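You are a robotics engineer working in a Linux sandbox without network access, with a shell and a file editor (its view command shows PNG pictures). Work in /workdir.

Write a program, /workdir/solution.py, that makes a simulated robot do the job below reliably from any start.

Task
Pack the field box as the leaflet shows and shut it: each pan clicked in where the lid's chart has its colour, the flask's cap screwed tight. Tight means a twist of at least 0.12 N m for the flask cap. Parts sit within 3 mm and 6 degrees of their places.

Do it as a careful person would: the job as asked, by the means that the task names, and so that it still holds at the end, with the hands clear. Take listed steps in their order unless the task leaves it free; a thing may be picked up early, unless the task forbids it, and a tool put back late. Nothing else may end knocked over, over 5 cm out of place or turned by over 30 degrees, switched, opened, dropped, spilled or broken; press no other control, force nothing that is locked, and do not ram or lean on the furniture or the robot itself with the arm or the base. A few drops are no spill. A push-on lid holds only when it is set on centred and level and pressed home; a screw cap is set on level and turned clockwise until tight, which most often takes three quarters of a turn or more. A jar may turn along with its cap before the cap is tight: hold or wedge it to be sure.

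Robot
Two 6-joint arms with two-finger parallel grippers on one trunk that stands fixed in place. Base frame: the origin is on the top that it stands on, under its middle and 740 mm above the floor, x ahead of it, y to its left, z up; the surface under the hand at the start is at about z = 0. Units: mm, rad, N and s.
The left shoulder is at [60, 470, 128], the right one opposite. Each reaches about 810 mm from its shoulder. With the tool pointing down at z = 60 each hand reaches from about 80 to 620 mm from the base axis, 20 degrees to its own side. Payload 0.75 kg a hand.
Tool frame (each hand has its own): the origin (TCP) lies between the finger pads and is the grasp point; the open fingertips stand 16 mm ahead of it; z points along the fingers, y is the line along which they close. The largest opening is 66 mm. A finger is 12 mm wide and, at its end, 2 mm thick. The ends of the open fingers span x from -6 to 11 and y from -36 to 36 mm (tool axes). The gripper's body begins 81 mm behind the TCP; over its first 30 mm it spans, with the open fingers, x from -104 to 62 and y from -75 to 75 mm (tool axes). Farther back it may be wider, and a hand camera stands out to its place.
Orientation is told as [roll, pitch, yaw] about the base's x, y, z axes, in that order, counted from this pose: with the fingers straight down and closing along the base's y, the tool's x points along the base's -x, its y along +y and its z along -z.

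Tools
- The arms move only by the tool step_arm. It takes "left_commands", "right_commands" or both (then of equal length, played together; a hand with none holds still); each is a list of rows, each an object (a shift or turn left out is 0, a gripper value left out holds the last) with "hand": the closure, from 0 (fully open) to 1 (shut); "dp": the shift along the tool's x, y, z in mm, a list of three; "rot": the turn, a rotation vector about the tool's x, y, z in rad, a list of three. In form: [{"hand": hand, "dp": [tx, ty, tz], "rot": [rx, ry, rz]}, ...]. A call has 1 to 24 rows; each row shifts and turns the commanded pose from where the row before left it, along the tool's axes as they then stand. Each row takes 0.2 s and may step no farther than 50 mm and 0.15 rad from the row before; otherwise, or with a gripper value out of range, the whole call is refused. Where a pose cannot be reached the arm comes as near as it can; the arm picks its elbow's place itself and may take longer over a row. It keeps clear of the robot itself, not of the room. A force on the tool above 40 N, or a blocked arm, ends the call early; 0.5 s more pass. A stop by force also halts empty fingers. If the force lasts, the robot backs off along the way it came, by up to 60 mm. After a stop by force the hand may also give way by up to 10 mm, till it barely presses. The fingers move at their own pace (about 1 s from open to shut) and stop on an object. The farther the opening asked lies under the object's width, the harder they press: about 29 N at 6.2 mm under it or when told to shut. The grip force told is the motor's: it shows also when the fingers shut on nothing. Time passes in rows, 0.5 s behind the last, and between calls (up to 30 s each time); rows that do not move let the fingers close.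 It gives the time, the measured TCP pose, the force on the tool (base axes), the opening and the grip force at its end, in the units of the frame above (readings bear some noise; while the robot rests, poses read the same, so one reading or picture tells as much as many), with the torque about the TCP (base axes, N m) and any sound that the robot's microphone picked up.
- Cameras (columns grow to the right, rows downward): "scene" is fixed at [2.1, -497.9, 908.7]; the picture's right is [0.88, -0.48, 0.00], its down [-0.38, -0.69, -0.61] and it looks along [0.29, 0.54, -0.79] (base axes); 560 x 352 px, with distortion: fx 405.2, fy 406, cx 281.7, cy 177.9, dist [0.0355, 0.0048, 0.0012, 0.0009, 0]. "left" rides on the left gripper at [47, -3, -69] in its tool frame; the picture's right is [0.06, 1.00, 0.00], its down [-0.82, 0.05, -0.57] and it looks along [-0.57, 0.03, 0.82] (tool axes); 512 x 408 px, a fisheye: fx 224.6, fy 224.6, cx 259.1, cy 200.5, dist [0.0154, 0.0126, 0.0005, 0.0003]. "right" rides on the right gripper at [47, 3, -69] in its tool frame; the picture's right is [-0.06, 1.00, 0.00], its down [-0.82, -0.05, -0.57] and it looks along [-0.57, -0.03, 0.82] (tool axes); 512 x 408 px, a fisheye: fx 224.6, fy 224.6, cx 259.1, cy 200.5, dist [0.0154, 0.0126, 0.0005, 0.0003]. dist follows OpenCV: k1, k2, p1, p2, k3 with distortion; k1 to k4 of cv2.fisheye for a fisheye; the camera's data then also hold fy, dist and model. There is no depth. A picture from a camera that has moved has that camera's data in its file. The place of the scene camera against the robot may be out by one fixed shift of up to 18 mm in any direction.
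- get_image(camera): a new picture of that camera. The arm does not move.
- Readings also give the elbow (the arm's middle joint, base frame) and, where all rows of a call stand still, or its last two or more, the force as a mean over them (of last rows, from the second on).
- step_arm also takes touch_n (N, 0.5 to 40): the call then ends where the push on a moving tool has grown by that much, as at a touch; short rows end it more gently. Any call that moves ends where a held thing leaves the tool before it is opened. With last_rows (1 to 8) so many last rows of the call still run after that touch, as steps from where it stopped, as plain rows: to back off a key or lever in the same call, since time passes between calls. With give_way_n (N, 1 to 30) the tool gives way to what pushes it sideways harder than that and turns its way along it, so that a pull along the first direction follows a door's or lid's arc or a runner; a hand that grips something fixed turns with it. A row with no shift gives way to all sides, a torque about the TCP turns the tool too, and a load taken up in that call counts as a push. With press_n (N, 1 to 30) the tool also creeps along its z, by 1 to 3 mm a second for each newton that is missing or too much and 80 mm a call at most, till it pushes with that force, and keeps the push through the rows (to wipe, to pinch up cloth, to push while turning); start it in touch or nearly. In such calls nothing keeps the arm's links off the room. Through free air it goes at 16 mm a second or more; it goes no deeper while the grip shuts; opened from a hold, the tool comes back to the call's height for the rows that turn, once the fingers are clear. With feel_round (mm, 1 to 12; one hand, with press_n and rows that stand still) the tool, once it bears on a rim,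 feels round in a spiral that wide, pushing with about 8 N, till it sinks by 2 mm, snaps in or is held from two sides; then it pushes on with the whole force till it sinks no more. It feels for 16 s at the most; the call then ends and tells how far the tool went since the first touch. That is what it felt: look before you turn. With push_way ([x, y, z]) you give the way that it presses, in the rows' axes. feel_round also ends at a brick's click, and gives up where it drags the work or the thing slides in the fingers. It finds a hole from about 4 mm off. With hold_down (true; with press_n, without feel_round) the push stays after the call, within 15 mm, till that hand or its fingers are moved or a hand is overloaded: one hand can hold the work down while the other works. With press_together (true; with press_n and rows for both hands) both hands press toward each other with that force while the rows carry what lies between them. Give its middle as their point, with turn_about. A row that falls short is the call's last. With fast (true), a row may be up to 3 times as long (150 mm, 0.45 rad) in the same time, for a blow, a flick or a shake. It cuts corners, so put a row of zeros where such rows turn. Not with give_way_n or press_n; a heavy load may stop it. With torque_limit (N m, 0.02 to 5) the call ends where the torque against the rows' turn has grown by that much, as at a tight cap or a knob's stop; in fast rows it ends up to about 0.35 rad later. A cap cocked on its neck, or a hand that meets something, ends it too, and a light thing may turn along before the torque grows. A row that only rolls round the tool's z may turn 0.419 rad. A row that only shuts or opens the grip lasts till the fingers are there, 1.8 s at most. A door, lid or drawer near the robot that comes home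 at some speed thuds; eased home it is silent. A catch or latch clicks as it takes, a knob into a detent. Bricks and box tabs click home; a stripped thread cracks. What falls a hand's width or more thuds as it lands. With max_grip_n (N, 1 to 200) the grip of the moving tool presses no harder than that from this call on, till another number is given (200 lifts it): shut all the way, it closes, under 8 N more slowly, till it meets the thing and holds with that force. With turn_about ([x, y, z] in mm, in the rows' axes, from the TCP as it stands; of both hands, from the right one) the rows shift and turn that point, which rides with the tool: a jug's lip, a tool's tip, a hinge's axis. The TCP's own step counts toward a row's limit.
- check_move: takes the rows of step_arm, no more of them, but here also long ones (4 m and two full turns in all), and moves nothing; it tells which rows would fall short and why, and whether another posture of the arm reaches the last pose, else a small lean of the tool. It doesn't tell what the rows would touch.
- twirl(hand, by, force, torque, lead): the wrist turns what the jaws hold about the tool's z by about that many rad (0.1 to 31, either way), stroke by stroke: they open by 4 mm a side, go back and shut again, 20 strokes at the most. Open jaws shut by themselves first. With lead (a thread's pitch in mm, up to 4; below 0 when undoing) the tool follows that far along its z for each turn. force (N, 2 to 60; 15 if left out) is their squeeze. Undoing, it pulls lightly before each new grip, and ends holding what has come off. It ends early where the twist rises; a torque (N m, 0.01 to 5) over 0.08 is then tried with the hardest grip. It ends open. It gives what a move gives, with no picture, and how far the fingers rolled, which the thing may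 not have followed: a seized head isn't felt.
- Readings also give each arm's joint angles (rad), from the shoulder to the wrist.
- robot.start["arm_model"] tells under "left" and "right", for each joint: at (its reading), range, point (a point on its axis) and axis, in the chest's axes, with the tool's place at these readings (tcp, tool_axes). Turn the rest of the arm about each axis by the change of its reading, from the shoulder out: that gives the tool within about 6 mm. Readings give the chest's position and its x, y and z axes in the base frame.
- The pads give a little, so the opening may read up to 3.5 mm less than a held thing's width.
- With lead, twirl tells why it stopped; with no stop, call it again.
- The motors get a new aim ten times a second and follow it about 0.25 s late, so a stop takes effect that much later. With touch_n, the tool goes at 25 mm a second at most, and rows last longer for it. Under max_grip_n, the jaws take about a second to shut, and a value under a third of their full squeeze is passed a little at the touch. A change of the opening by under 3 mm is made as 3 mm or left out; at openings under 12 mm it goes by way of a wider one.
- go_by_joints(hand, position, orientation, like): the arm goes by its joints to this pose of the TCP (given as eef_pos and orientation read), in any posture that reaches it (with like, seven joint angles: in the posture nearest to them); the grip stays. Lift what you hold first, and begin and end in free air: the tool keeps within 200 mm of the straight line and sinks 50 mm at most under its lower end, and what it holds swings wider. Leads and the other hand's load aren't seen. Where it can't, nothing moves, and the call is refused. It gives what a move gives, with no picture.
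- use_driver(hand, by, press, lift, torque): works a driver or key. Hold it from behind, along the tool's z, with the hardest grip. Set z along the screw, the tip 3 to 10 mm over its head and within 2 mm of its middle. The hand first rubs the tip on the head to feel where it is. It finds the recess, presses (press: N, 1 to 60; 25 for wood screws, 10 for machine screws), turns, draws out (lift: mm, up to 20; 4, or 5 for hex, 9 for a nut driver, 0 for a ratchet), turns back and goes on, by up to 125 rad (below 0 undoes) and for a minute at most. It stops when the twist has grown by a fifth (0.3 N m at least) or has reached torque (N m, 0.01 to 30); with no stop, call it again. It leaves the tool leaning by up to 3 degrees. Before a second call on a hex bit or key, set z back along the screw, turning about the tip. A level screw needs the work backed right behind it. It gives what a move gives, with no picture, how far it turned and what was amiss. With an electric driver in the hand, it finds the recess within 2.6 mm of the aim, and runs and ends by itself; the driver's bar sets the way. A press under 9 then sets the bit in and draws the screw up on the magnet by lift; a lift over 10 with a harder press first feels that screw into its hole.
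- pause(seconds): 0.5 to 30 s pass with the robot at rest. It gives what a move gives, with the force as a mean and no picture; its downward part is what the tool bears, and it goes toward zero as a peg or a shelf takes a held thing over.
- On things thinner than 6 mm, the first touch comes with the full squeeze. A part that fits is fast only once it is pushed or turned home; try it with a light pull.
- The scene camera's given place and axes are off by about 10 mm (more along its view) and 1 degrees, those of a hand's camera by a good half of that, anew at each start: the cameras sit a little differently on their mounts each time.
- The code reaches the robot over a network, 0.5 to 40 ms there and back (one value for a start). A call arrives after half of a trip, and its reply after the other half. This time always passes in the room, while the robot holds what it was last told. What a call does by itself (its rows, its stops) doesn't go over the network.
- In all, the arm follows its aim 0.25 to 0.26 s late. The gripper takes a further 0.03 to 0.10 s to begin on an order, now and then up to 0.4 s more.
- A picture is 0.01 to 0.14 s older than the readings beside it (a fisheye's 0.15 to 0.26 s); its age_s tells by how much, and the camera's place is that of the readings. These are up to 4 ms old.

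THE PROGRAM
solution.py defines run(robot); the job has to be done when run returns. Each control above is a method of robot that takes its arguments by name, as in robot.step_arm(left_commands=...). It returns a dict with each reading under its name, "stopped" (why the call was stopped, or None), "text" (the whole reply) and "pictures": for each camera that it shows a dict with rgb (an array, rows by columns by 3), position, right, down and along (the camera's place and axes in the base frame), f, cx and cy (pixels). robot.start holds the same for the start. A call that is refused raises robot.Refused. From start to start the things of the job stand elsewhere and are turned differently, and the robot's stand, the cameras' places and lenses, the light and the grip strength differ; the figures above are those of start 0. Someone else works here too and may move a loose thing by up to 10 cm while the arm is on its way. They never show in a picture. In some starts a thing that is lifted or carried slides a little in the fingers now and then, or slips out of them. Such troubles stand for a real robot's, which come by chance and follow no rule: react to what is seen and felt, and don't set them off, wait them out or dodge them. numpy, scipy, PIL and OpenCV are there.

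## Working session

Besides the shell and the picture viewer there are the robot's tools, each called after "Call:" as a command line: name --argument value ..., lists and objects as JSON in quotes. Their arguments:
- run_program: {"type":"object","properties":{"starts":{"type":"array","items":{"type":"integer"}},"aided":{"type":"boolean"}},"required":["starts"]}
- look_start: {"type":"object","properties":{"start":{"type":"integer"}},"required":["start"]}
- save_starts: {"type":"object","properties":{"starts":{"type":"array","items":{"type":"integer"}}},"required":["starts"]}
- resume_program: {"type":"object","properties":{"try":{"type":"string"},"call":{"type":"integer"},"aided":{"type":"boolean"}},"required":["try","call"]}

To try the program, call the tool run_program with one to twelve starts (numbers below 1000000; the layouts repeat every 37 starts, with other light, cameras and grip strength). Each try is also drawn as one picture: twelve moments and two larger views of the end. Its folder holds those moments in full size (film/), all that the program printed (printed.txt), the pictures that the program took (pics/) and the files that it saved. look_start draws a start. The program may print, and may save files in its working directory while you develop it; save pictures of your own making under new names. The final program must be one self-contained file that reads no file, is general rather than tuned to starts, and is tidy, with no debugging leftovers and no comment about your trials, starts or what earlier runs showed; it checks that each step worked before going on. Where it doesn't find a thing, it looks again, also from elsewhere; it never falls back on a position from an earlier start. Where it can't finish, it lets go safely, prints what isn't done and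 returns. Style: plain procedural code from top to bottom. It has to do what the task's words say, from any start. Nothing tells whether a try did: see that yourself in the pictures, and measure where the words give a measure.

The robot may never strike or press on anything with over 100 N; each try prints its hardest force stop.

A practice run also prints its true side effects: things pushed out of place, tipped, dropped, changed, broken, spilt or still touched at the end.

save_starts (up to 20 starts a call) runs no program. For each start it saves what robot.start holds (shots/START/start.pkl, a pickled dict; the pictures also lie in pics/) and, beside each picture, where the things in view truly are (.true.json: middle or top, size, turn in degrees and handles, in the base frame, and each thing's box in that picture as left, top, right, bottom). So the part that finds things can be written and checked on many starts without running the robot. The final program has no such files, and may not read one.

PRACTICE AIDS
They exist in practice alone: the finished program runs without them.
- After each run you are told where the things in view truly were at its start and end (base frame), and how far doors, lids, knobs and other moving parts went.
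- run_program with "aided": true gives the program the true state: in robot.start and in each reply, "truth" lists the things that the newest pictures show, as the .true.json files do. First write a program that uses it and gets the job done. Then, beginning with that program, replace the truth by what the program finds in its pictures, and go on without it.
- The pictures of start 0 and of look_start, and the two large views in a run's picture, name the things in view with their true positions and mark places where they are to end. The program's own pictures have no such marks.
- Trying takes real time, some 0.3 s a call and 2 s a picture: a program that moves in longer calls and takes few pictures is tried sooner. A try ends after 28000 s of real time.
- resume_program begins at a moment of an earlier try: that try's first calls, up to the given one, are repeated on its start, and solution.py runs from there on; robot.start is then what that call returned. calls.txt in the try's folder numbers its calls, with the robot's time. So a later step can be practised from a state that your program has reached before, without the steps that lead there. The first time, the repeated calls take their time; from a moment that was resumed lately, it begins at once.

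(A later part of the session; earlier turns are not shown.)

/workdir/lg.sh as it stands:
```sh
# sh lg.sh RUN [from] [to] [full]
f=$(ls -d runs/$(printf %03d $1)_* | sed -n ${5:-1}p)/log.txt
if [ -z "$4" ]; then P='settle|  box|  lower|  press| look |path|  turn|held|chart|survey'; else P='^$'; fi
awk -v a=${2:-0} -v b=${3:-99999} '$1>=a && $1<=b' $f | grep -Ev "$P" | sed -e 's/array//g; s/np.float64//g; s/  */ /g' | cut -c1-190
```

View /workdir/tmp/o.png

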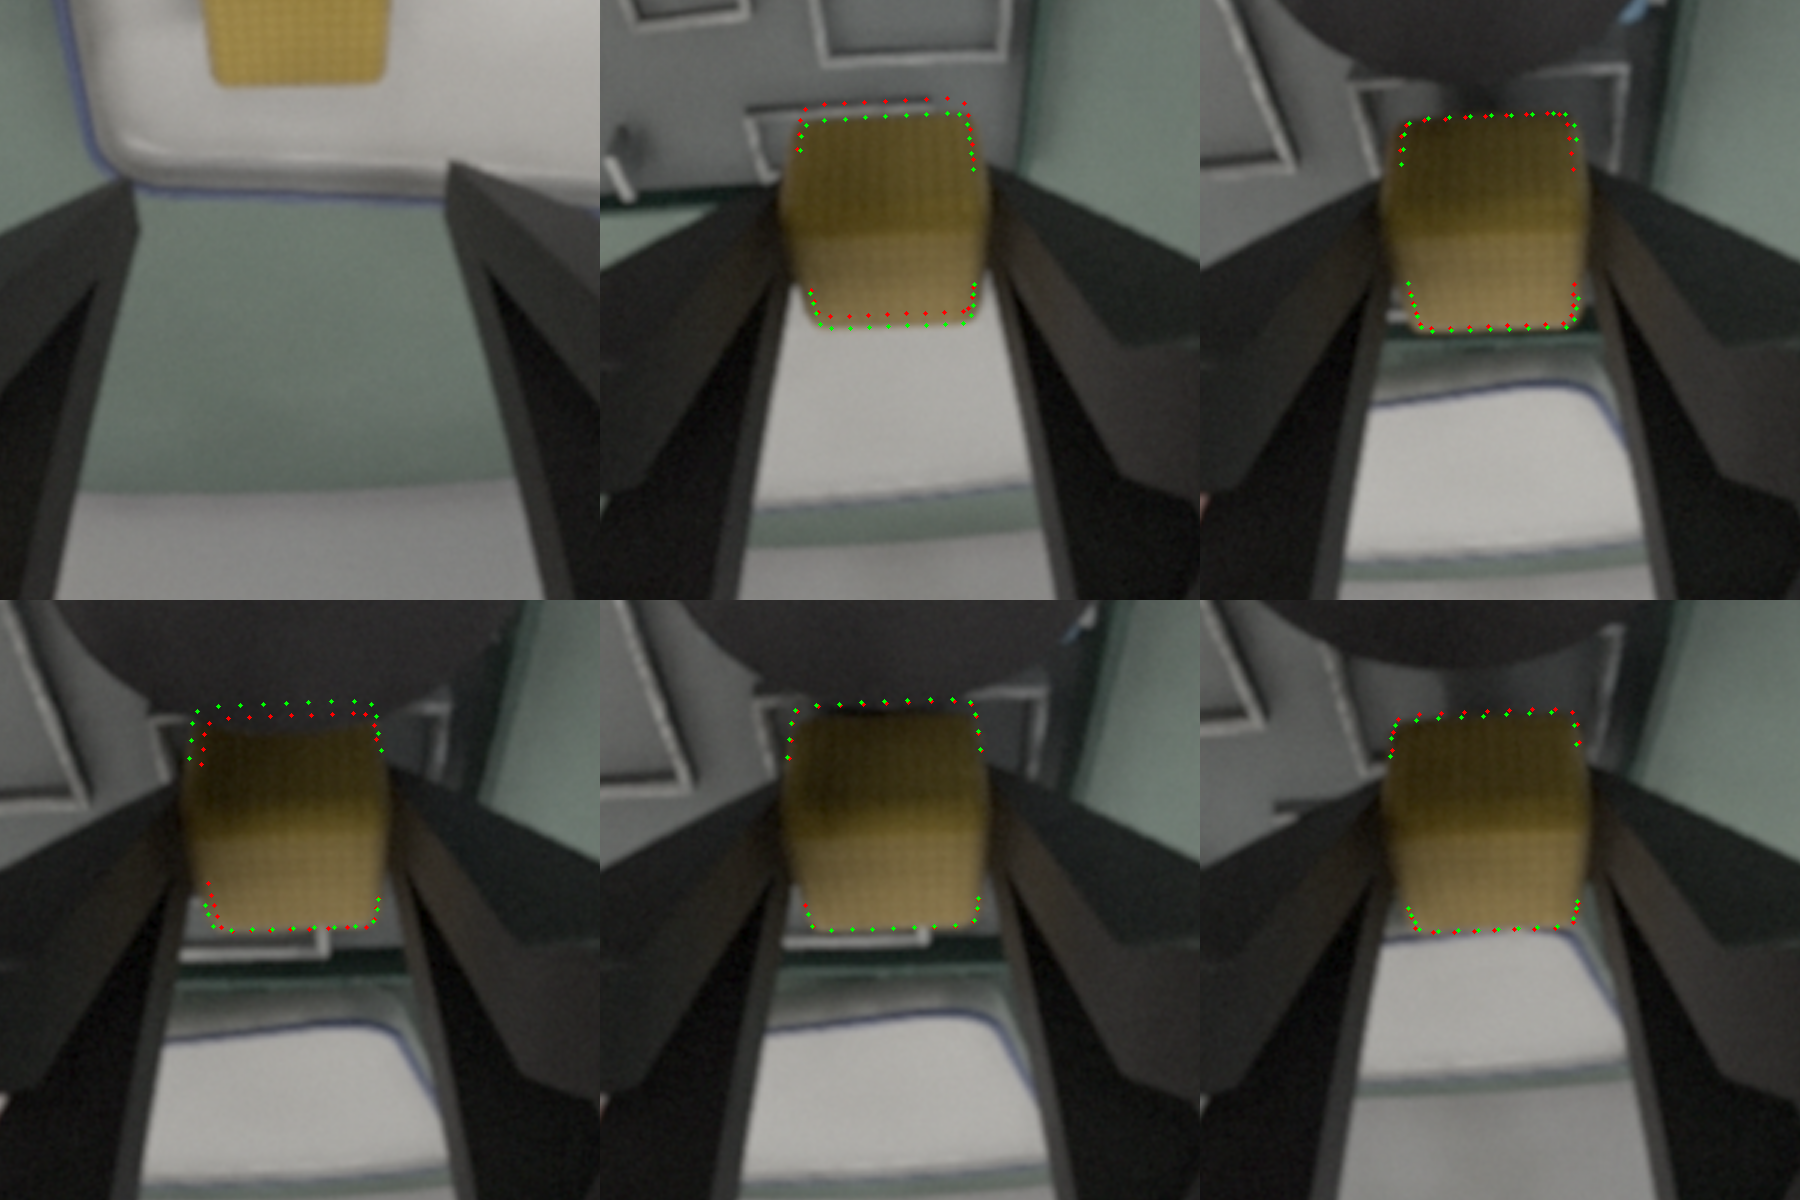

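```bash
cd /workdir && sh lg.sh 35 1794 1850 full | grep -E "look|held| box|TROUBLE" | cut -c1-140 | head -24;  sh lg.sh 35 1916 1946 full | grep -E "look|held| box|TROUBLE" | cut -c1-140;  sh lg.sh 35 2006 2051 full | grep -E "look|held| box|TROUBLE" | cut -c1-140
```

```text
1801.5 look 228 left [320.33 29.17 206.15]
1801.5 box 44 47 [-0.56 -0.59 -0.21 0.35 -0.27 0.05] None
1804.8 look 229 left [333.53 88.17 82.83]
1804.8 held 0.94 [-2.37 0.09 0.59 -0.72 0.13 -0.3 ]
1804.8 box 5 21 [-0.05 0.4 -0.62 -0.7 0.19 0.03] ((375.91713859150025), (88.96589940526869), (2.926327936721211))
1812.5 look 230 left [309.86 107.03 208.62]
1812.5 box 23 234 [ 0.11 0.21 0. -0.05 0.31 0.51] ((163.41713859150025), (-49.78410059473131), (0.9162978572970231))
1812.5 box 23 27 [ 0. -0.04 0.06 -0.1 0.03 0.07] [309.81 110.2 2.9 ]
1819.4 look 231 left [247.24 28.25 209.64]
1819.4 box 12 176 [-0.01 0.32 0.17 -0.74 0.03 -0.6 ] ((-40.0), (-76.25), (0.0))
1819.4 box 80 85 [-0.02 -0.03 -0.28 -0.07 -0.18 -0.06] [309.41 108.77 2.9 ]
1825.7 look 232 left [330.99 90.46 244.04]
1825.7 box 47 51 [-0.24 0.67 -0.62 -0.42 -0.01 0.3 ] None
1828.2 look 233 left [331.23 88.68 78.16]
1828.2 held 0.95 [ 0.4 -0.01 0.1 -0.26 -0.1 -0.08]
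1828.2 box 7 82 [-0.08 0.36 -0.58 0.26 0.02 0.28] ((386.402647410368), (153.3606173475459), (2.930474119719342))
1834.5 look 234 left [311.9 108.82 206.76]
1834.5 box 15 214 [-0.34 -0.16 -0.38 0.58 -0.17 -0.63] ((151.402647410368), (4.610617347545912), (4.232423436086249))
1834.5 box 20 24 [ 0. -0.07 0.06 -0.08 0.01 0.11] [309.41 109.75 2.9 ]
1840.9 look 235 left [247.81 29.71 211.67]
1840.9 box 11 219 [-0.22 -0.11 -0.03 -0.09 -0.09 0.5 ] ((380.0), (150.0), (6.021385919380437))
1840.9 box 73 77 [ 0.03 -0. -0.17 -0.07 -0.08 0.01] [309.92 109.6 2.89]
1848.6 look 236 left [331.13 91.12 243.44]
1848.6 box 46 50 [-0.3 0.73 -0.59 -0.27 0.01 0.68] None
1916.7 look 245 left [123.51 151.04 53.3 ]
1930.0 look 246 left [230.63 95.58 126.4 ]
1931.9 look 247 left [356.53 82.44 76.44]
1931.9 held 0.90 [-0.17 0.07 0.65 -0.15 -0.18 0.07]
1931.9 box 26 28 [ 0.95 0.87 -0.55 -0.13 -0.09 -1.01] None
1935.1 look 248 left [355.97 79.83 38.22]
1935.1 held 0.94 [ 0.09 0.01 -0.18 -0.02 -0.35 -0.11]
1935.1 box 28 31 [-0. 0.23 0.35 -0.26 -0.09 -0.37] None
1938.5 look 249 left [356.28 79.4 33.33]
1938.5 held 0.94 [ 0.11 0.07 -0.06 0.68 -0.56 0.05]
1938.5 box 39 42 [0.35 0.48 0.21 0.09 0.02 0.06] None
1939.7 look 250 left [356.17 79.41 37.12]
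1939.7 held 0.92 [-0.01 -0. 0. 0.05 -0.03 0.02]
1939.7 box 29 31 [ 0.22 0.13 0.17 -0.22 -0.18 -0.03] None
1945.0 look 251 left [357.15 79.13 33.34]
1945.0 held 0.92 [-0.01 -0.04 0.04 0.06 -0.34 0. ]
1945.0 box 40 43 [ 0.14 0.23 0.25 0.16 -0.18 0.1 ] None
2013.6 look 264 left [378.51 21.7 203.9 ]
2013.6 box 117 128 [-1.76 -0.88 -0.25 0.63 -1.19 1.02] None
2015.6 look 265 left [379.24 75.31 76.25]
2015.6 held 0.84 [-7.63 0.02 -0.5 -0.22 1.42 0.12]
2015.6 box 31 33 [ 0.37 -0.33 -0.63 -0.13 0.19 0.02] None
2018.1 look 266 left [384.58 72.83 38.92]
2018.1 held 0.84 [ 0.06 0.07 -0.42 0. -0.28 -0.04]
2018.1 box 39 40 [ 0.16 0.2 -0.09 -0.55 0.31 0.2 ] None
2021.5 look 267 left [384.06 71.8 33.5 ]
2021.5 held 0.84 [-0.09 0.02 0.47 0.28 0.7 -0.06]
2021.5 box 46 51 [ 0.43 0.19 0.19 -0.37 0.23 -0.18] None
2022.9 look 268 left [383.95 70.18 40.37]
2022.9 held 0.82 [-0.05 -0.02 0.01 0.1 0.05 -0.03]
2022.9 box 42 44 [ 0.01 -0.04 0.26 -0.23 0.41 0.12] None
2029.2 look 269 left [385.44 72.17 34.5 ]
2029.2 held 0.84 [-0. 0.06 0.38 0.98 0.27 0.05]
2029.2 box 45 51 [ 0.06 0.17 0.11 -0.23 0.36 0.2 ] None
2030.4 look 270 left [387.03 70.26 41.47]
2030.4 held 0.82 [-0.02 -0.02 0.03 0.02 0.05 0.01]
2030.4 box 42 43 [ 0.26 0.21 1.21 -0.52 0.24 -0.01] None
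2035.7 look 271 left [385.86 71.68 34.18]
2035.7 held 0.84 [ 0.01 0.01 0.04 0.3 0.2 -0.01]
2035.7 box 45 51 [-0.08 0.1 -0.3 -0.04 0.31 -0.02] None
2036.9 look 272 left [387.48 69.88 41.36]
2036.9 held 0.84 [-0.09 -0.13 0.32 -0.59 0.41 0.08]
2036.9 box 42 44 [ 0.17 -0.07 0.24 -0.52 0.3 -0.03] None
2046.5 look 273 left [383.54 71.34 23.34]
2046.5 held 0.84 [ 0.1 0.12 -0.37 -0.23 -0.47 -0.09]
2046.5 box 58 64 [-2.11 0.43 0.03 -0.39 0.22 0.19] None
2050.5 look 274 left [385.94 69.71 84.15]
2050.5 box 113 138 [-1.47 0.28 -0.31 0.93 0.25 0.13] None
```

```bash
cd /workdir && wc -l src/*.py devlog.py
```

```text
  297 src/a_math.py
  200 src/a_parts.py
  402 src/b_vision.py
  252 src/c_plan.py
  190 src/d_motion.py
  137 src/e_survey.py
  266 src/f_handle.py
  154 src/g_close.py
  105 src/h_job.py
   37 devlog.py
 2040 total
```

```bash
cd /workdir && cat src/a_math.py src/a_parts.py
```

```text
"""Pack the field box as its leaflet shows and shut it.

Lengths are in mm and angles in rad. A pose is a 4x4 matrix. The box's frame has
its origin on the table under the box's middle, x to the right as seen from the
front and y toward the hinge. A part's frame has its origin under the part's
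middle and x along its length.
"""
import contextlib
import functools
import itertools
import operator

import cv2
import numpy as np
from scipy.ndimage import gaussian_filter1d, map_coordinates
from scipy.optimize import linear_sum_assignment
from scipy.spatial.transform import Rotation

inv = np.linalg.inv
norm = np.linalg.norm
first = operator.itemgetter(0)
PI = np.pi
HANDS = ("left", "right")

# Everything that the program learns while it runs.
W = {}


class Trouble(Exception):
    """A step did not work."""


# ---------------------------------------------------------------- geometry

def rot_x(a):
    c, s = np.cos(a), np.sin(a)
    return np.array([[1, 0, 0], [0, c, -s], [0, s, c]])


def rot_y(a):
    c, s = np.cos(a), np.sin(a)
    return np.array([[c, 0, s], [0, 1, 0], [-s, 0, c]])


def rot_z(a):
    c, s = np.cos(a), np.sin(a)
    return np.array([[c, -s, 0], [s, c, 0], [0, 0, 1]])


def pose(R=None, t=(0, 0, 0)):
    T = np.eye(4)
    if R is not None:
        T[:3, :3] = R
    T[:3, 3] = t
    return T


def flat(x, y, yaw, z=0.0):
    return pose(rot_z(yaw), (x, y, z))


def turn_of(R):
    return Rotation.from_matrix(R).as_rotvec()


def turned(v):
    return cv2.Rodrigues(np.asarray(v, float))[0]


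def from_vector(x):
    return pose(turned(x[3:6]), x[:3])


def to_vector(T):
    return np.r_[T[:3, 3], turn_of(T[:3, :3])]


def apply(T, points):
    return np.asarray(points, float) @ T[:3, :3].T + T[:3, 3]


def shifted(T, d):
    return pose(T[:3, :3], T[:3, 3] + d)


def raised(T, dz):
    return shifted(T, np.array([0, 0, dz]))


def yaw_of(T):
    return np.arctan2(T[1, 0], T[0, 0])


def tilt_of(T):
    return np.arccos(np.clip(abs(T[2, 2]), 0, 1))


def wrap(a, period=2 * PI):
    return (a + period / 2) % period - period / 2


def unit(v):
    return v / (norm(v, axis=-1, keepdims=True) + 1e-12)


def solve(residuals, x, prior, scale, rounds=4):
    """Robust Gauss-Newton fit. `prior` holds the spreads of x about zero.

    Returns x and its information matrix without the prior.
    """
    x = np.array(x, float)
    prior = np.asarray(prior, float)
    for _ in range(rounds):
        r = residuals(x)
        J = np.stack([(residuals(x + d) - r) / d.sum() for d in np.diag(prior * 1e-4)], 1)
        weight = 1 / (scale ** 2 + r ** 2)
        info = J.T @ (J * weight[:, None])
        x -= np.linalg.solve(info + np.diag(prior ** -2), J.T @ (r * weight) + x / prior ** 2)
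    return x, info


# -------------------------------------------------------------- kinematics

SHOULDER = {"left": np.array([60, 470, 127.9]), "right": np.array([60, -470, 127.9])}
DOWN = np.diag([-1.0, 1, -1])
UPPER_ARM, CRANK = np.hypot(59.55, 300), np.arctan2(59.55, 300)
FOREARM, WRIST_TO_TCP, TCP_TO_TIP = 300.0, 199.7, 16.0
TIP = pose(t=(0, 0, TCP_TO_TIP))
JOINT_LOW = np.array([-2.9, -1.7, 0.36, -2.6, 0.25, -2.9])
JOINT_HIGH = np.array([2.9, 1.18, 3.0, 2.6, 2.1, 2.9])


def arm_points(shoulder, q):
    """The elbow, the wrist and the pose of the fingertips' middle."""
    R = rot_z(q[0]) @ rot_y(q[1])
    elbow = shoulder + R @ [59.55, 0, 300]
    R = R @ rot_y(q[2])
    wrist = elbow + R[:, 2] * FOREARM
    R = R @ rot_z(q[3]) @ rot_y(q[4]) @ rot_z(q[5])
    return elbow, wrist, pose(R, wrist + R[:, 2] * (WRIST_TO_TCP + TCP_TO_TIP))


def forward(shoulder, q):
    return arm_points(shoulder, q)[2]


def backward(shoulder, T):
    """The joint angles, elbow up, that put the fingertips at T."""
    w = T[:3, 3] - (WRIST_TO_TCP + TCP_TO_TIP) * T[:3, 2] - shoulder
    swing = np.arctan2(w[1], w[0])
    cosine = (w @ w - UPPER_ARM ** 2 - FOREARM ** 2) / (2 * UPPER_ARM * FOREARM)
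    bend = np.arccos(np.clip(cosine, -1, 1))
    lean = np.arctan2(np.hypot(w[0], w[1]), w[2]) - np.arctan2(
        FOREARM * np.sin(bend), UPPER_ARM + FOREARM * np.cos(bend))
    M = (rot_z(swing) @ rot_y(lean + bend)).T @ T[:3, :3]
    return np.array([swing, lean - CRANK, bend + CRANK, np.arctan2(M[1, 2], M[0, 2]),
                     np.arccos(np.clip(M[2, 2], -1, 1)), np.arctan2(M[2, 1], -M[2, 0])])


def read_pose(hand, reply):
    R = Rotation.from_euler("xyz", reply[hand + "_orientation"]).as_matrix() @ DOWN
    return pose(R, reply[hand + "_eef_pos"]) @ TIP


def read_joints(hand, reply):
    return backward(SHOULDER[hand], read_pose(hand, reply))


# W["state"] holds what the pictures have taught: for each arm its true joint angles
# minus their readings and the shift of its shoulder, then the box's x, y and yaw.
ARM_SPREAD = [0.025, 0.02, 0.025, 0.05, 0.04, 0.05, 6, 6, 2]


def offsets(hand, state=None):
    return (W["state"] if state is None else state)[9 * HANDS.index(hand):][:6]


def shoulder_of(hand, state=None):
    return SHOULDER[hand] + (W["state"] if state is None else state)[9 * HANDS.index(hand) + 6:][:3]


def box_pose(state=None):
    return flat(*(W["state"] if state is None else state)[18:])


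def pose_at(hand, q):
    return forward(shoulder_of(hand), q)


def joints_for(hand, T):
    return backward(shoulder_of(hand), T)


def joints(hand):
    return read_joints(hand, W["reply"]) + offsets(hand)


def tips(hand):
    return pose_at(hand, joints(hand))


# ----------------------------------------------------------------- cameras

def project(lens, points):
    """Pixels of points given in a fisheye camera's frame."""
    k = lens["dist"]
    x, y, z = points[..., 0], points[..., 1], points[..., 2]
    r = np.hypot(x, y) + 1e-9
    a = np.arctan2(r, z)
    s = a * a
    gain = a * (1 + s * (k[0] + s * (k[1] + s * (k[2] + s * k[3])))) / r
    return np.stack([lens["cx"] + lens["f"] * gain * x, lens["cy"] + lens["fy"] * gain * y], -1)


def sample(image, pixels):
    """Bilinear samples of a float image at an array of pixels."""
    at = [pixels[..., 1], pixels[..., 0]]
    if image.ndim == 2:
        return map_coordinates(image, at, order=1, mode="nearest")
    return np.stack([sample(image[..., c], pixels) for c in range(image.shape[2])], -1)


def along(a, b, count):
    """Marks spread over a line. A mark is a point and the line's direction there."""
    a, b = np.array(a, float), np.array(b, float)
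    points = a + (b - a) * ((np.arange(count) + 0.5) / count)[:, None]
    return np.c_[points, np.tile(unit(b - a), (count, 1))]


def outline(x0, x1, y0, y1, z, spacing, corner=2.0):
    """Marks on a level rectangle, anticlockwise."""
    marks = []
    corners = np.array([[x0, y0, z], [x1, y0, z], [x1, y1, z], [x0, y1, z]], float)
    for a, b in zip(corners, np.roll(corners, -1, 0)):
        inset = corner * unit(b - a)
        marks.append(along(a + inset, b - inset, max(2, int(norm(b - a) / spacing))))
    return np.vstack(marks)


def ring(x, y, z, radius, count):
    """Marks on a level circle, anticlockwise."""
    a = np.arange(count) * 2 * PI / count
    return np.c_[x + radius * np.cos(a), y + radius * np.sin(a), 0 * a + z, -np.sin(a), np.cos(a), 0 * a]


def silhouette(points, eye, spacing=3.0):
    """Marks on the outline that a convex body shows to the eye, anticlockwise."""
    axis = unit(points.mean(0) - eye)
    right = unit(np.cross(axis, np.eye(3)[abs(axis).argmin()]))
    seen = (points - eye) @ np.c_[right, np.cross(axis, right), axis]
    hull = points[cv2.convexHull((seen[:, :2] / seen[:, 2:]).astype(np.float32),
                                 clockwise=True, returnPoints=False)[:, 0]]
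    sides = np.roll(hull, -1, 0) - hull
    ends = np.cumsum(norm(sides, axis=1))
    way = np.arange(spacing / 2, ends[-1], spacing)
    k = np.searchsorted(ends, way)
    return np.c_[hull[k] + sides[k] - unit(sides[k]) * (ends[k] - way)[:, None], unit(sides[k])]


def moved(T, marks):
    return np.c_[apply(T, marks[:, :3]), marks[:, 3:] @ T[:3, :3].T]


def line_pixels(lens, marks):
    """Pixels of marks given in the camera's frame, and the normals to their right."""
    pixels = project(lens, marks[:, :3])
    d = unit(project(lens, marks[:, :3] + 0.3 * marks[:, 3:]) - pixels)
    return pixels, np.c_[-d[:, 1], d[:, 0]]


def line_errors(lens, marks, found):
    pixels, normals = line_pixels(lens, marks)
    return ((found - pixels) * normals).sum(1)


def trace(lens, image, marks, reach, ridge=False):
    """Looks up to `reach` mm to either side of each mark for a bright ridge or a rising edge.

    Returns the pixels found and their contrast.
    """
    pixels, normals = line_pixels(lens, marks)
    scale = lens["f"] / norm(marks[:, :3], axis=1, keepdims=True)
    across, lengthwise = normals * scale, normals[:, ::-1] * [1, -1] * scale
    steps = np.arange(-reach - 4, reach + 4.01, 0.2)
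    line = pixels[:, None] + steps[None, :, None] * across[:, None]
    profile = np.mean([sample(image, line + s * lengthwise[:, None]) for s in (-2, -1, 0, 1, 2)], 0)
    sigma = 5 * max(1.1 if ridge else 0.4, 1 / np.median(scale))
    if ridge:
        response = -gaussian_filter1d(profile - profile.mean(1, keepdims=True), sigma, order=2) * sigma ** 2
    else:
        response = gaussian_filter1d(profile, sigma, order=1) * sigma
    before, middle, after = response[:, :-2], response[:, 1:-1], response[:, 2:]
    peak = (middle >= before) & (middle > after) & (abs(steps[1:-1]) <= reach)
    k = np.where(peak, middle, -np.inf).argmax(1)
    a, b, c = (r[np.arange(len(k)), k] for r in (before, middle, after))
    offset = steps[k + 1] + 0.1 * np.clip((a - c) / (a - 2 * b + c - 1e-9), -1, 1)
    return pixels + offset[:, None] * across, np.where(peak.any(1), b, 0)


# -------------------------------------------------------------- the things

def grid(x0, x1, y0, y1, z0=0, z1=0, spacing=1.0):
    """Points that fill a block."""
    axes = [np.linspace(a, b, int(np.ceil((b - a) / spacing)) + 1) for a, b in ((x0, x1), (y0, y1), (z0, z1))]
    return np.stack(np.meshgrid(*axes), -1).reshape(-1, 3)


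def rounded_block(length, width, height, radius):
    ball = unit(grid(-1, 1, -1, 1, -1, 1, 0.7)) * radius
    corners = np.array(list(itertools.product((-1, 1), repeat=3))) * (np.array([length, width, height]) / 2 - radius)
    return (corners[:, None] + ball).reshape(-1, 3) + [0, 0, height / 2]


def rod(sections, z):
    """A round body along x, from (x, radius) sections."""
    return np.vstack([ring(0, 0, x, radius, 24)[:, [2, 0, 1]] + [0, 0, z] for x, radius in sections])


def blob(length, width, x=0.0, gap=2.0):
    """A pattern: points inside a rectangle, and points round it."""
    around = grid(-length / 2 - gap - 5, length / 2 + gap + 5, -width / 2 - gap - 5, width / 2 + gap + 5)
    around = around[(abs(around[:, :2]) > [length / 2 + gap, width / 2 + gap]).any(1)]
    return grid(1 - length / 2, length / 2 - 1, 1 - width / 2, width / 2 - 1) + [x, 0, 0], around + [x, 0, 0]


def lines(marks):
    """A pattern of thin lines."""
    return np.vstack([marks[:, :3] + k * marks[:, 3:] for k in range(-4, 5)]), np.zeros((0, 3))


def sides(a, b, count):
    """Marks on a line and on its mirror image across the x axis."""
    mirror = np.array([1, -1, 1])
    return np.vstack([along(a, b, count), along(mirror * b, mirror * a, count)])


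def rib_marks():
    """The middle lines of the ribs round the box's sockets."""
    marks = []
    edges = np.array([-112.8, -86.7, -59.7, -32.7, -5.7, 20.4])
    for near, far in ((22.6, 57.7), (-27.7, 7.4)):
        marks += [along((x, near + 3, 7), (x, far - 3, 7), 4) for x in edges]
        marks += [along((a + 3, y, 7), (b - 3, y, 7), 3) for a, b in zip(edges, edges[1:]) for y in (near, far)]
    for socket in ((42.9, 69.2, -13.4, 65.6, 8.5), (84.1, 124.4, -28.5, 3.9, 8.5),
                   (62.9, 107.1, -65.3, -43.3, 8.3), (81.1, 127.9, 18.9, 65.7, 11)):
        marks.append(outline(*socket, 8, 3))
    return np.vstack(marks)


RIBS = rib_marks()
WALL_FEET = outline(-130.3, 130.3, -70, 70, 5, 10, 4) * [1, 1, 1, -1, -1, -1]
WELLS = np.vstack([outline(-65.5, 65.5, -25, 25, 11, 6, 3)]
                  + [along((x, -22, 11), (x, 22, 11), 8) for x in (-22, 22)])
TUBE_BANDS = np.vstack([along((22.3, 3, 15.7), (22.3, -3, 15.7), 4), along((13.6, -5, 13.5), (13.6, 5, 13.5), 5),
                        along((5.7, 6, 12.8), (5.7, -6, 12.8), 5), along((-27.7, -8, 6.4), (-27.7, 8, 6.4), 5)])
FLOOR, TRAY_FLOOR, LID_OPEN = 5.0, 4.0, np.radians(108)
TRAY_HALF = np.array([134, 124])
PAN_SOCKETS = [flat(-100.2 + 27 * i, y, PI / 2, FLOOR) for y in (40.15, -10.15) for i in range(5)]
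CHART = np.array([[-89 + 44.5 * i, y, 28] for y in (-100, -48) for i in range(5)])
LID_DEPTH, REST_HEIGHT, CLEAR_OF_RIBS = 31.0, 8.5, 10.5
# The cap's height on the flask when it is set on and when it is tight, and its thread.
CAP_ON, CAP_DOWN, PITCH = 22.5, 18.0, 3.0

# A colour is a hue in degrees with the ranges of its saturation and of its brightness against white.
BLACK = (None, (0, 0.17), (0, 0.52))
PAINTS = {"lemon": (55, (0.3, 1), (0.7, 9)), "tangerine": (20, (0.45, 1), (0.88, 9)),
          "vermilion": (0, (0.46, 1), (0.6, 9)), "opera": (-30, (0.25, 1), (0.6, 9)),
          "mauve": (-89, (0.28, 1), (0.3, 9)), "azure": (-132, (0.35, 1), (0.4, 9)),
          "lagoon": (-177, (0.42, 1), (0.4, 9)), "leaf green": (116, (0.33, 1), (0.3, 9)),
          "earth brown": (19, (0.25, 1), (0.25, 0.88)), "black": BLACK}
TRAY_RIM = (-135, (0.15, 1), (0.15, 1.1))

# size: length, width, height.  turns: in how many ways round it is the same.
# colour, pattern, level: what it is searched by, and at what height.
# body: a convex body of that colour.  edges, ridges: lines on it.  These are fitted.
# repeats: shifts and turns by which these nearly meet themselves.
# badge: points of another colour, which tell the one end from the other.
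# grips: (axis along which the fingers close, place along x, opening, cost).
# hold: the height of the fingertips above its bottom.  squeeze: the grip force.
# seat: its place in the box.  entry: how far above its seat it meets the box.
PARTS = {name + " pan": dict(
    size=(32, 22, 13), turns=2, colour=colour, pattern=blob(29, 19), level=13,
    body=grid(-14.65, 14.65, -9.63, 9.63, 13, 13, 99), grips=[(0, 0, 32, 0), (1, 0, 22, 3)],
    hold=6.0, squeeze=200, seat=None, entry=3.0) for name, colour in PAINTS.items()}
PANS = list(PARTS)
PARTS.update({
    "flask": dict(
        size=(42, 42, 27), turns=4, colour=(-152, (0.25, 0.6), (0.2, 9)), pattern=blob(42, 42, gap=5), level=13,
        body=rounded_block(41.5, 41.5, 18, 2), edges=ring(0, 0, 27, 12.5, 24), grips=[(0, 0, 42, 0), (1, 0, 42, 0)],
        hold=7.5, squeeze=200, seat=flat(104.5, 42.3, 0, FLOOR), entry=6.5),
    "cap": dict(
        size=(36, 36, 11), turns=12, colour=BLACK, pattern=blob(30, 30, gap=6), level=8,
        body=np.vstack([ring(0, 0, z, 17.85, 48)[:, :3] for z in (0, 11)]), grips=[(0, 0, 36, 0)],
        hold=3.5, squeeze=200, seat=None, entry=5.0),
    "sponge": dict(
        size=(36, 28, 22), turns=2, colour=(45, (0.3, 1), (0.3, 9)), pattern=blob(36, 28, gap=6), level=13,
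        body=rounded_block(35.3, 27.3, 22.5, 3), grips=[(0, 0, 36, 0), (1, 0, 28, 0)],
        hold=9.0, squeeze=8, seat=flat(104.25, -12.3, 0, FLOOR), entry=5.0),
    "tube": dict(
        size=(72, 22, 16), turns=1, colour=(None, (0, 0.6), (0, 0.55)), level=11,
        pattern=(np.vstack([grid(26, 35, -4, 4), grid(5, 12, -6, 6)]),
                 np.vstack([grid(-26, 1, -7, 7), grid(15, 22, -5, 5), grid(24, 38, 9, 12), grid(24, 38, -12, -9)])),
        edges=np.vstack([TUBE_BANDS, sides((35, 5.6, 9), (24, 5.6, 9), 4), sides((0, 9.1, 8), (-27, 10.3, 5), 8)]),
        edges_on_dark=np.vstack([TUBE_BANDS, sides((14.5, 7.7, 8), (21.5, 7.7, 8), 4),
                                 sides((-27, 10.3, 4.3), (5, 8.4, 7), 8)]),
        grips=[(1, -3, 18, 0), (1, 12, 17, 1), (1, 29, 11, 4)],
        hold=5.5, squeeze=12, seat=flat(56.05, 26.1, PI / 2, FLOOR), entry=6.5),
    "brush": dict(
        size=(135, 11, 11), turns=1, colour=(1, (0.35, 1), (0.2, 9)), pattern=blob(104, 10, -15.5), level=14,
        body=rod([(-67.5, 3.3), (-65.5, 5.3), (33, 5.45), (35, 4)], 5.5),
        edges=along((35, -2.5, 10.5), (35, 2.5, 10.5), 4), repeats=[(-32.5, 0, PI)],
        badge=(grid(38, 46, -2.5, 2.5, 8, 8), (47, (0.3, 1), (0.1, 9))),
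        grips=[(1, 0, 11, 0), (1, -50, 11, 1), (1, 12, 11, 0.3)],
        hold=1.5, squeeze=200, seat=flat(-45.4, -52.4, 0, 10), entry=6.0),
    "eraser": dict(
        size=(40, 18, 16), turns=2, colour=(4, (0.18, 0.45), (0.4, 9)), pattern=blob(40, 18, gap=5), level=10,
        body=rounded_block(40, 18, 16, 1.5), grips=[(0, 0, 40, 0), (1, 0, 18, 0)],
        hold=7.0, squeeze=15, seat=flat(85, -54.3, 0, FLOOR), entry=5.0),
    "insert": dict(
        size=(162, 52, 11), turns=2, colour=None, pattern=lines(WELLS), level=11,
        ridges=WELLS, repeats=[(44, 0, 0), (-44, 0, 0), (0, 7, 0), (0, -7, 0)],
        grips=[(1, 0, 52, 0), (1, 22, 52, 0.5), (1, -22, 52, 0.5)],
        hold=3.0, squeeze=200, seat=flat(-46.2, 14.6, 0, FLOOR + 13), entry=14.0),
})


def solid(name, T, x0, x1, y0, y1, z0, z1):
    low, high = np.array([x0, y0, z0], float), np.array([x1, y1, z1], float)
    return name, T @ pose(t=(low + high) / 2), (high - low) / 2


def part_solids(name, T, grown=0.0):
    x, y, z = np.array(PARTS[name]["size"]) / [2, 2, 1] + grown
    if name == "flask":
        return [solid(name, T, -x, x, -y, y, 0, z - 9), solid(name, T, -14, 14, -14, 14, 0, z)]
    return [solid(name, T, -x, x, -y, y, 0, z)]


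def lid_pose(angle):
    """The lid's frame: on the hinge, with y and z as the box has them when it is shut."""
    return box_pose() @ pose(rot_x(-angle), (0, 74.5, 13))


def lid_solids():
    T = lid_pose(W["lid"])
    return [solid("lid", T, *block) for block in (
        (-133, 133, -147, 0, 28, 31), (-133, 133, -148, -144, 0, 31), (-133, 133, -4, -1, 0, 31),
        (-133, -130, -147, 0, 0, 31), (130, 133, -147, 0, 0, 31), (-20, 20, -155, -147, 2, 14))]


def place_of(name):
    """Where a part was last seen. Parts in the box are kept in the box's frame."""
    return box_pose() @ W["boxed"][name] if name in W["boxed"] else W["loose"].get(name)


def mark_missing(name, near):
    """Notes that a part is no longer where it was, and where to look for it first."""
    W["loose"].pop(name, None)
    W["boxed"].pop(name, None)
    W["hints"][name] = np.array(near[:2])


def same_way_round(name, T, like):
    """Of the poses in which a part looks the same, the one turned most like another."""
    turns = PARTS[name]["turns"]
    return min((T @ flat(0, 0, 2 * PI * k / turns) for k in range(turns)),
               key=lambda X: abs(wrap(yaw_of(X) - yaw_of(like))))


def levelled(T):
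    return flat(*T[:2, 3], yaw_of(T), T[2, 3])


def furniture():
    """The table and what stands round the work."""
    here, (x, y) = np.eye(4), TRAY_HALF
    solids = [solid("table", here, -500, 900, -900, 900, -50, 0), solid("pole", here, -60, 60, -60, 60, 0, 900)]
    for base in (flat(*shoulder_of(hand)[:2], k * PI / 4) for hand in HANDS for k in range(4)):
        solids += [solid("base", base, -102, 102, -42, 42, 0, 70), solid("base", base, -74, 74, -31, 31, 0, 190)]
    for T in W["trays"]:
        solids += [solid("tray", T, *block, 0, 12) for block in (
            (-x, x, -y, 7 - y), (-x, x, y - 7, y), (-x, 7 - x, -y, y), (x - 7, x, -y, y))]
    if W["trays"]:
        corners = apply(max(W["trays"], key=lambda T: T[1, 3]), grid(-x, x, -y, y, spacing=999))
        near, far = corners.min(0), corners.max(0)
        solids += [solid("leaflet", pose(rot_y(0.52), (far[0] + 16, near[1], 0)), 0, 300, -440, 115, -50, 320),
                   solid("wall", here, -500, 900, far[1] + 90, 900, 0, 900)]
    if W["rests"] is not None:
        solids += [solid("rests", W["rests"], k - 5, k + 5, -13, 13, -REST_HEIGHT, 5) for k in (-30, 30)]
    return solids


def support(point):
    """The height of the table, tray or box at a point."""
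    if W["lid"] is not None and (abs(apply(inv(box_pose()), point)[:2]) < [130, 70]).all():
        return FLOOR
    return TRAY_FLOOR * any((abs(apply(inv(T), point)[:2]) < TRAY_HALF).all() for T in W["trays"])
```

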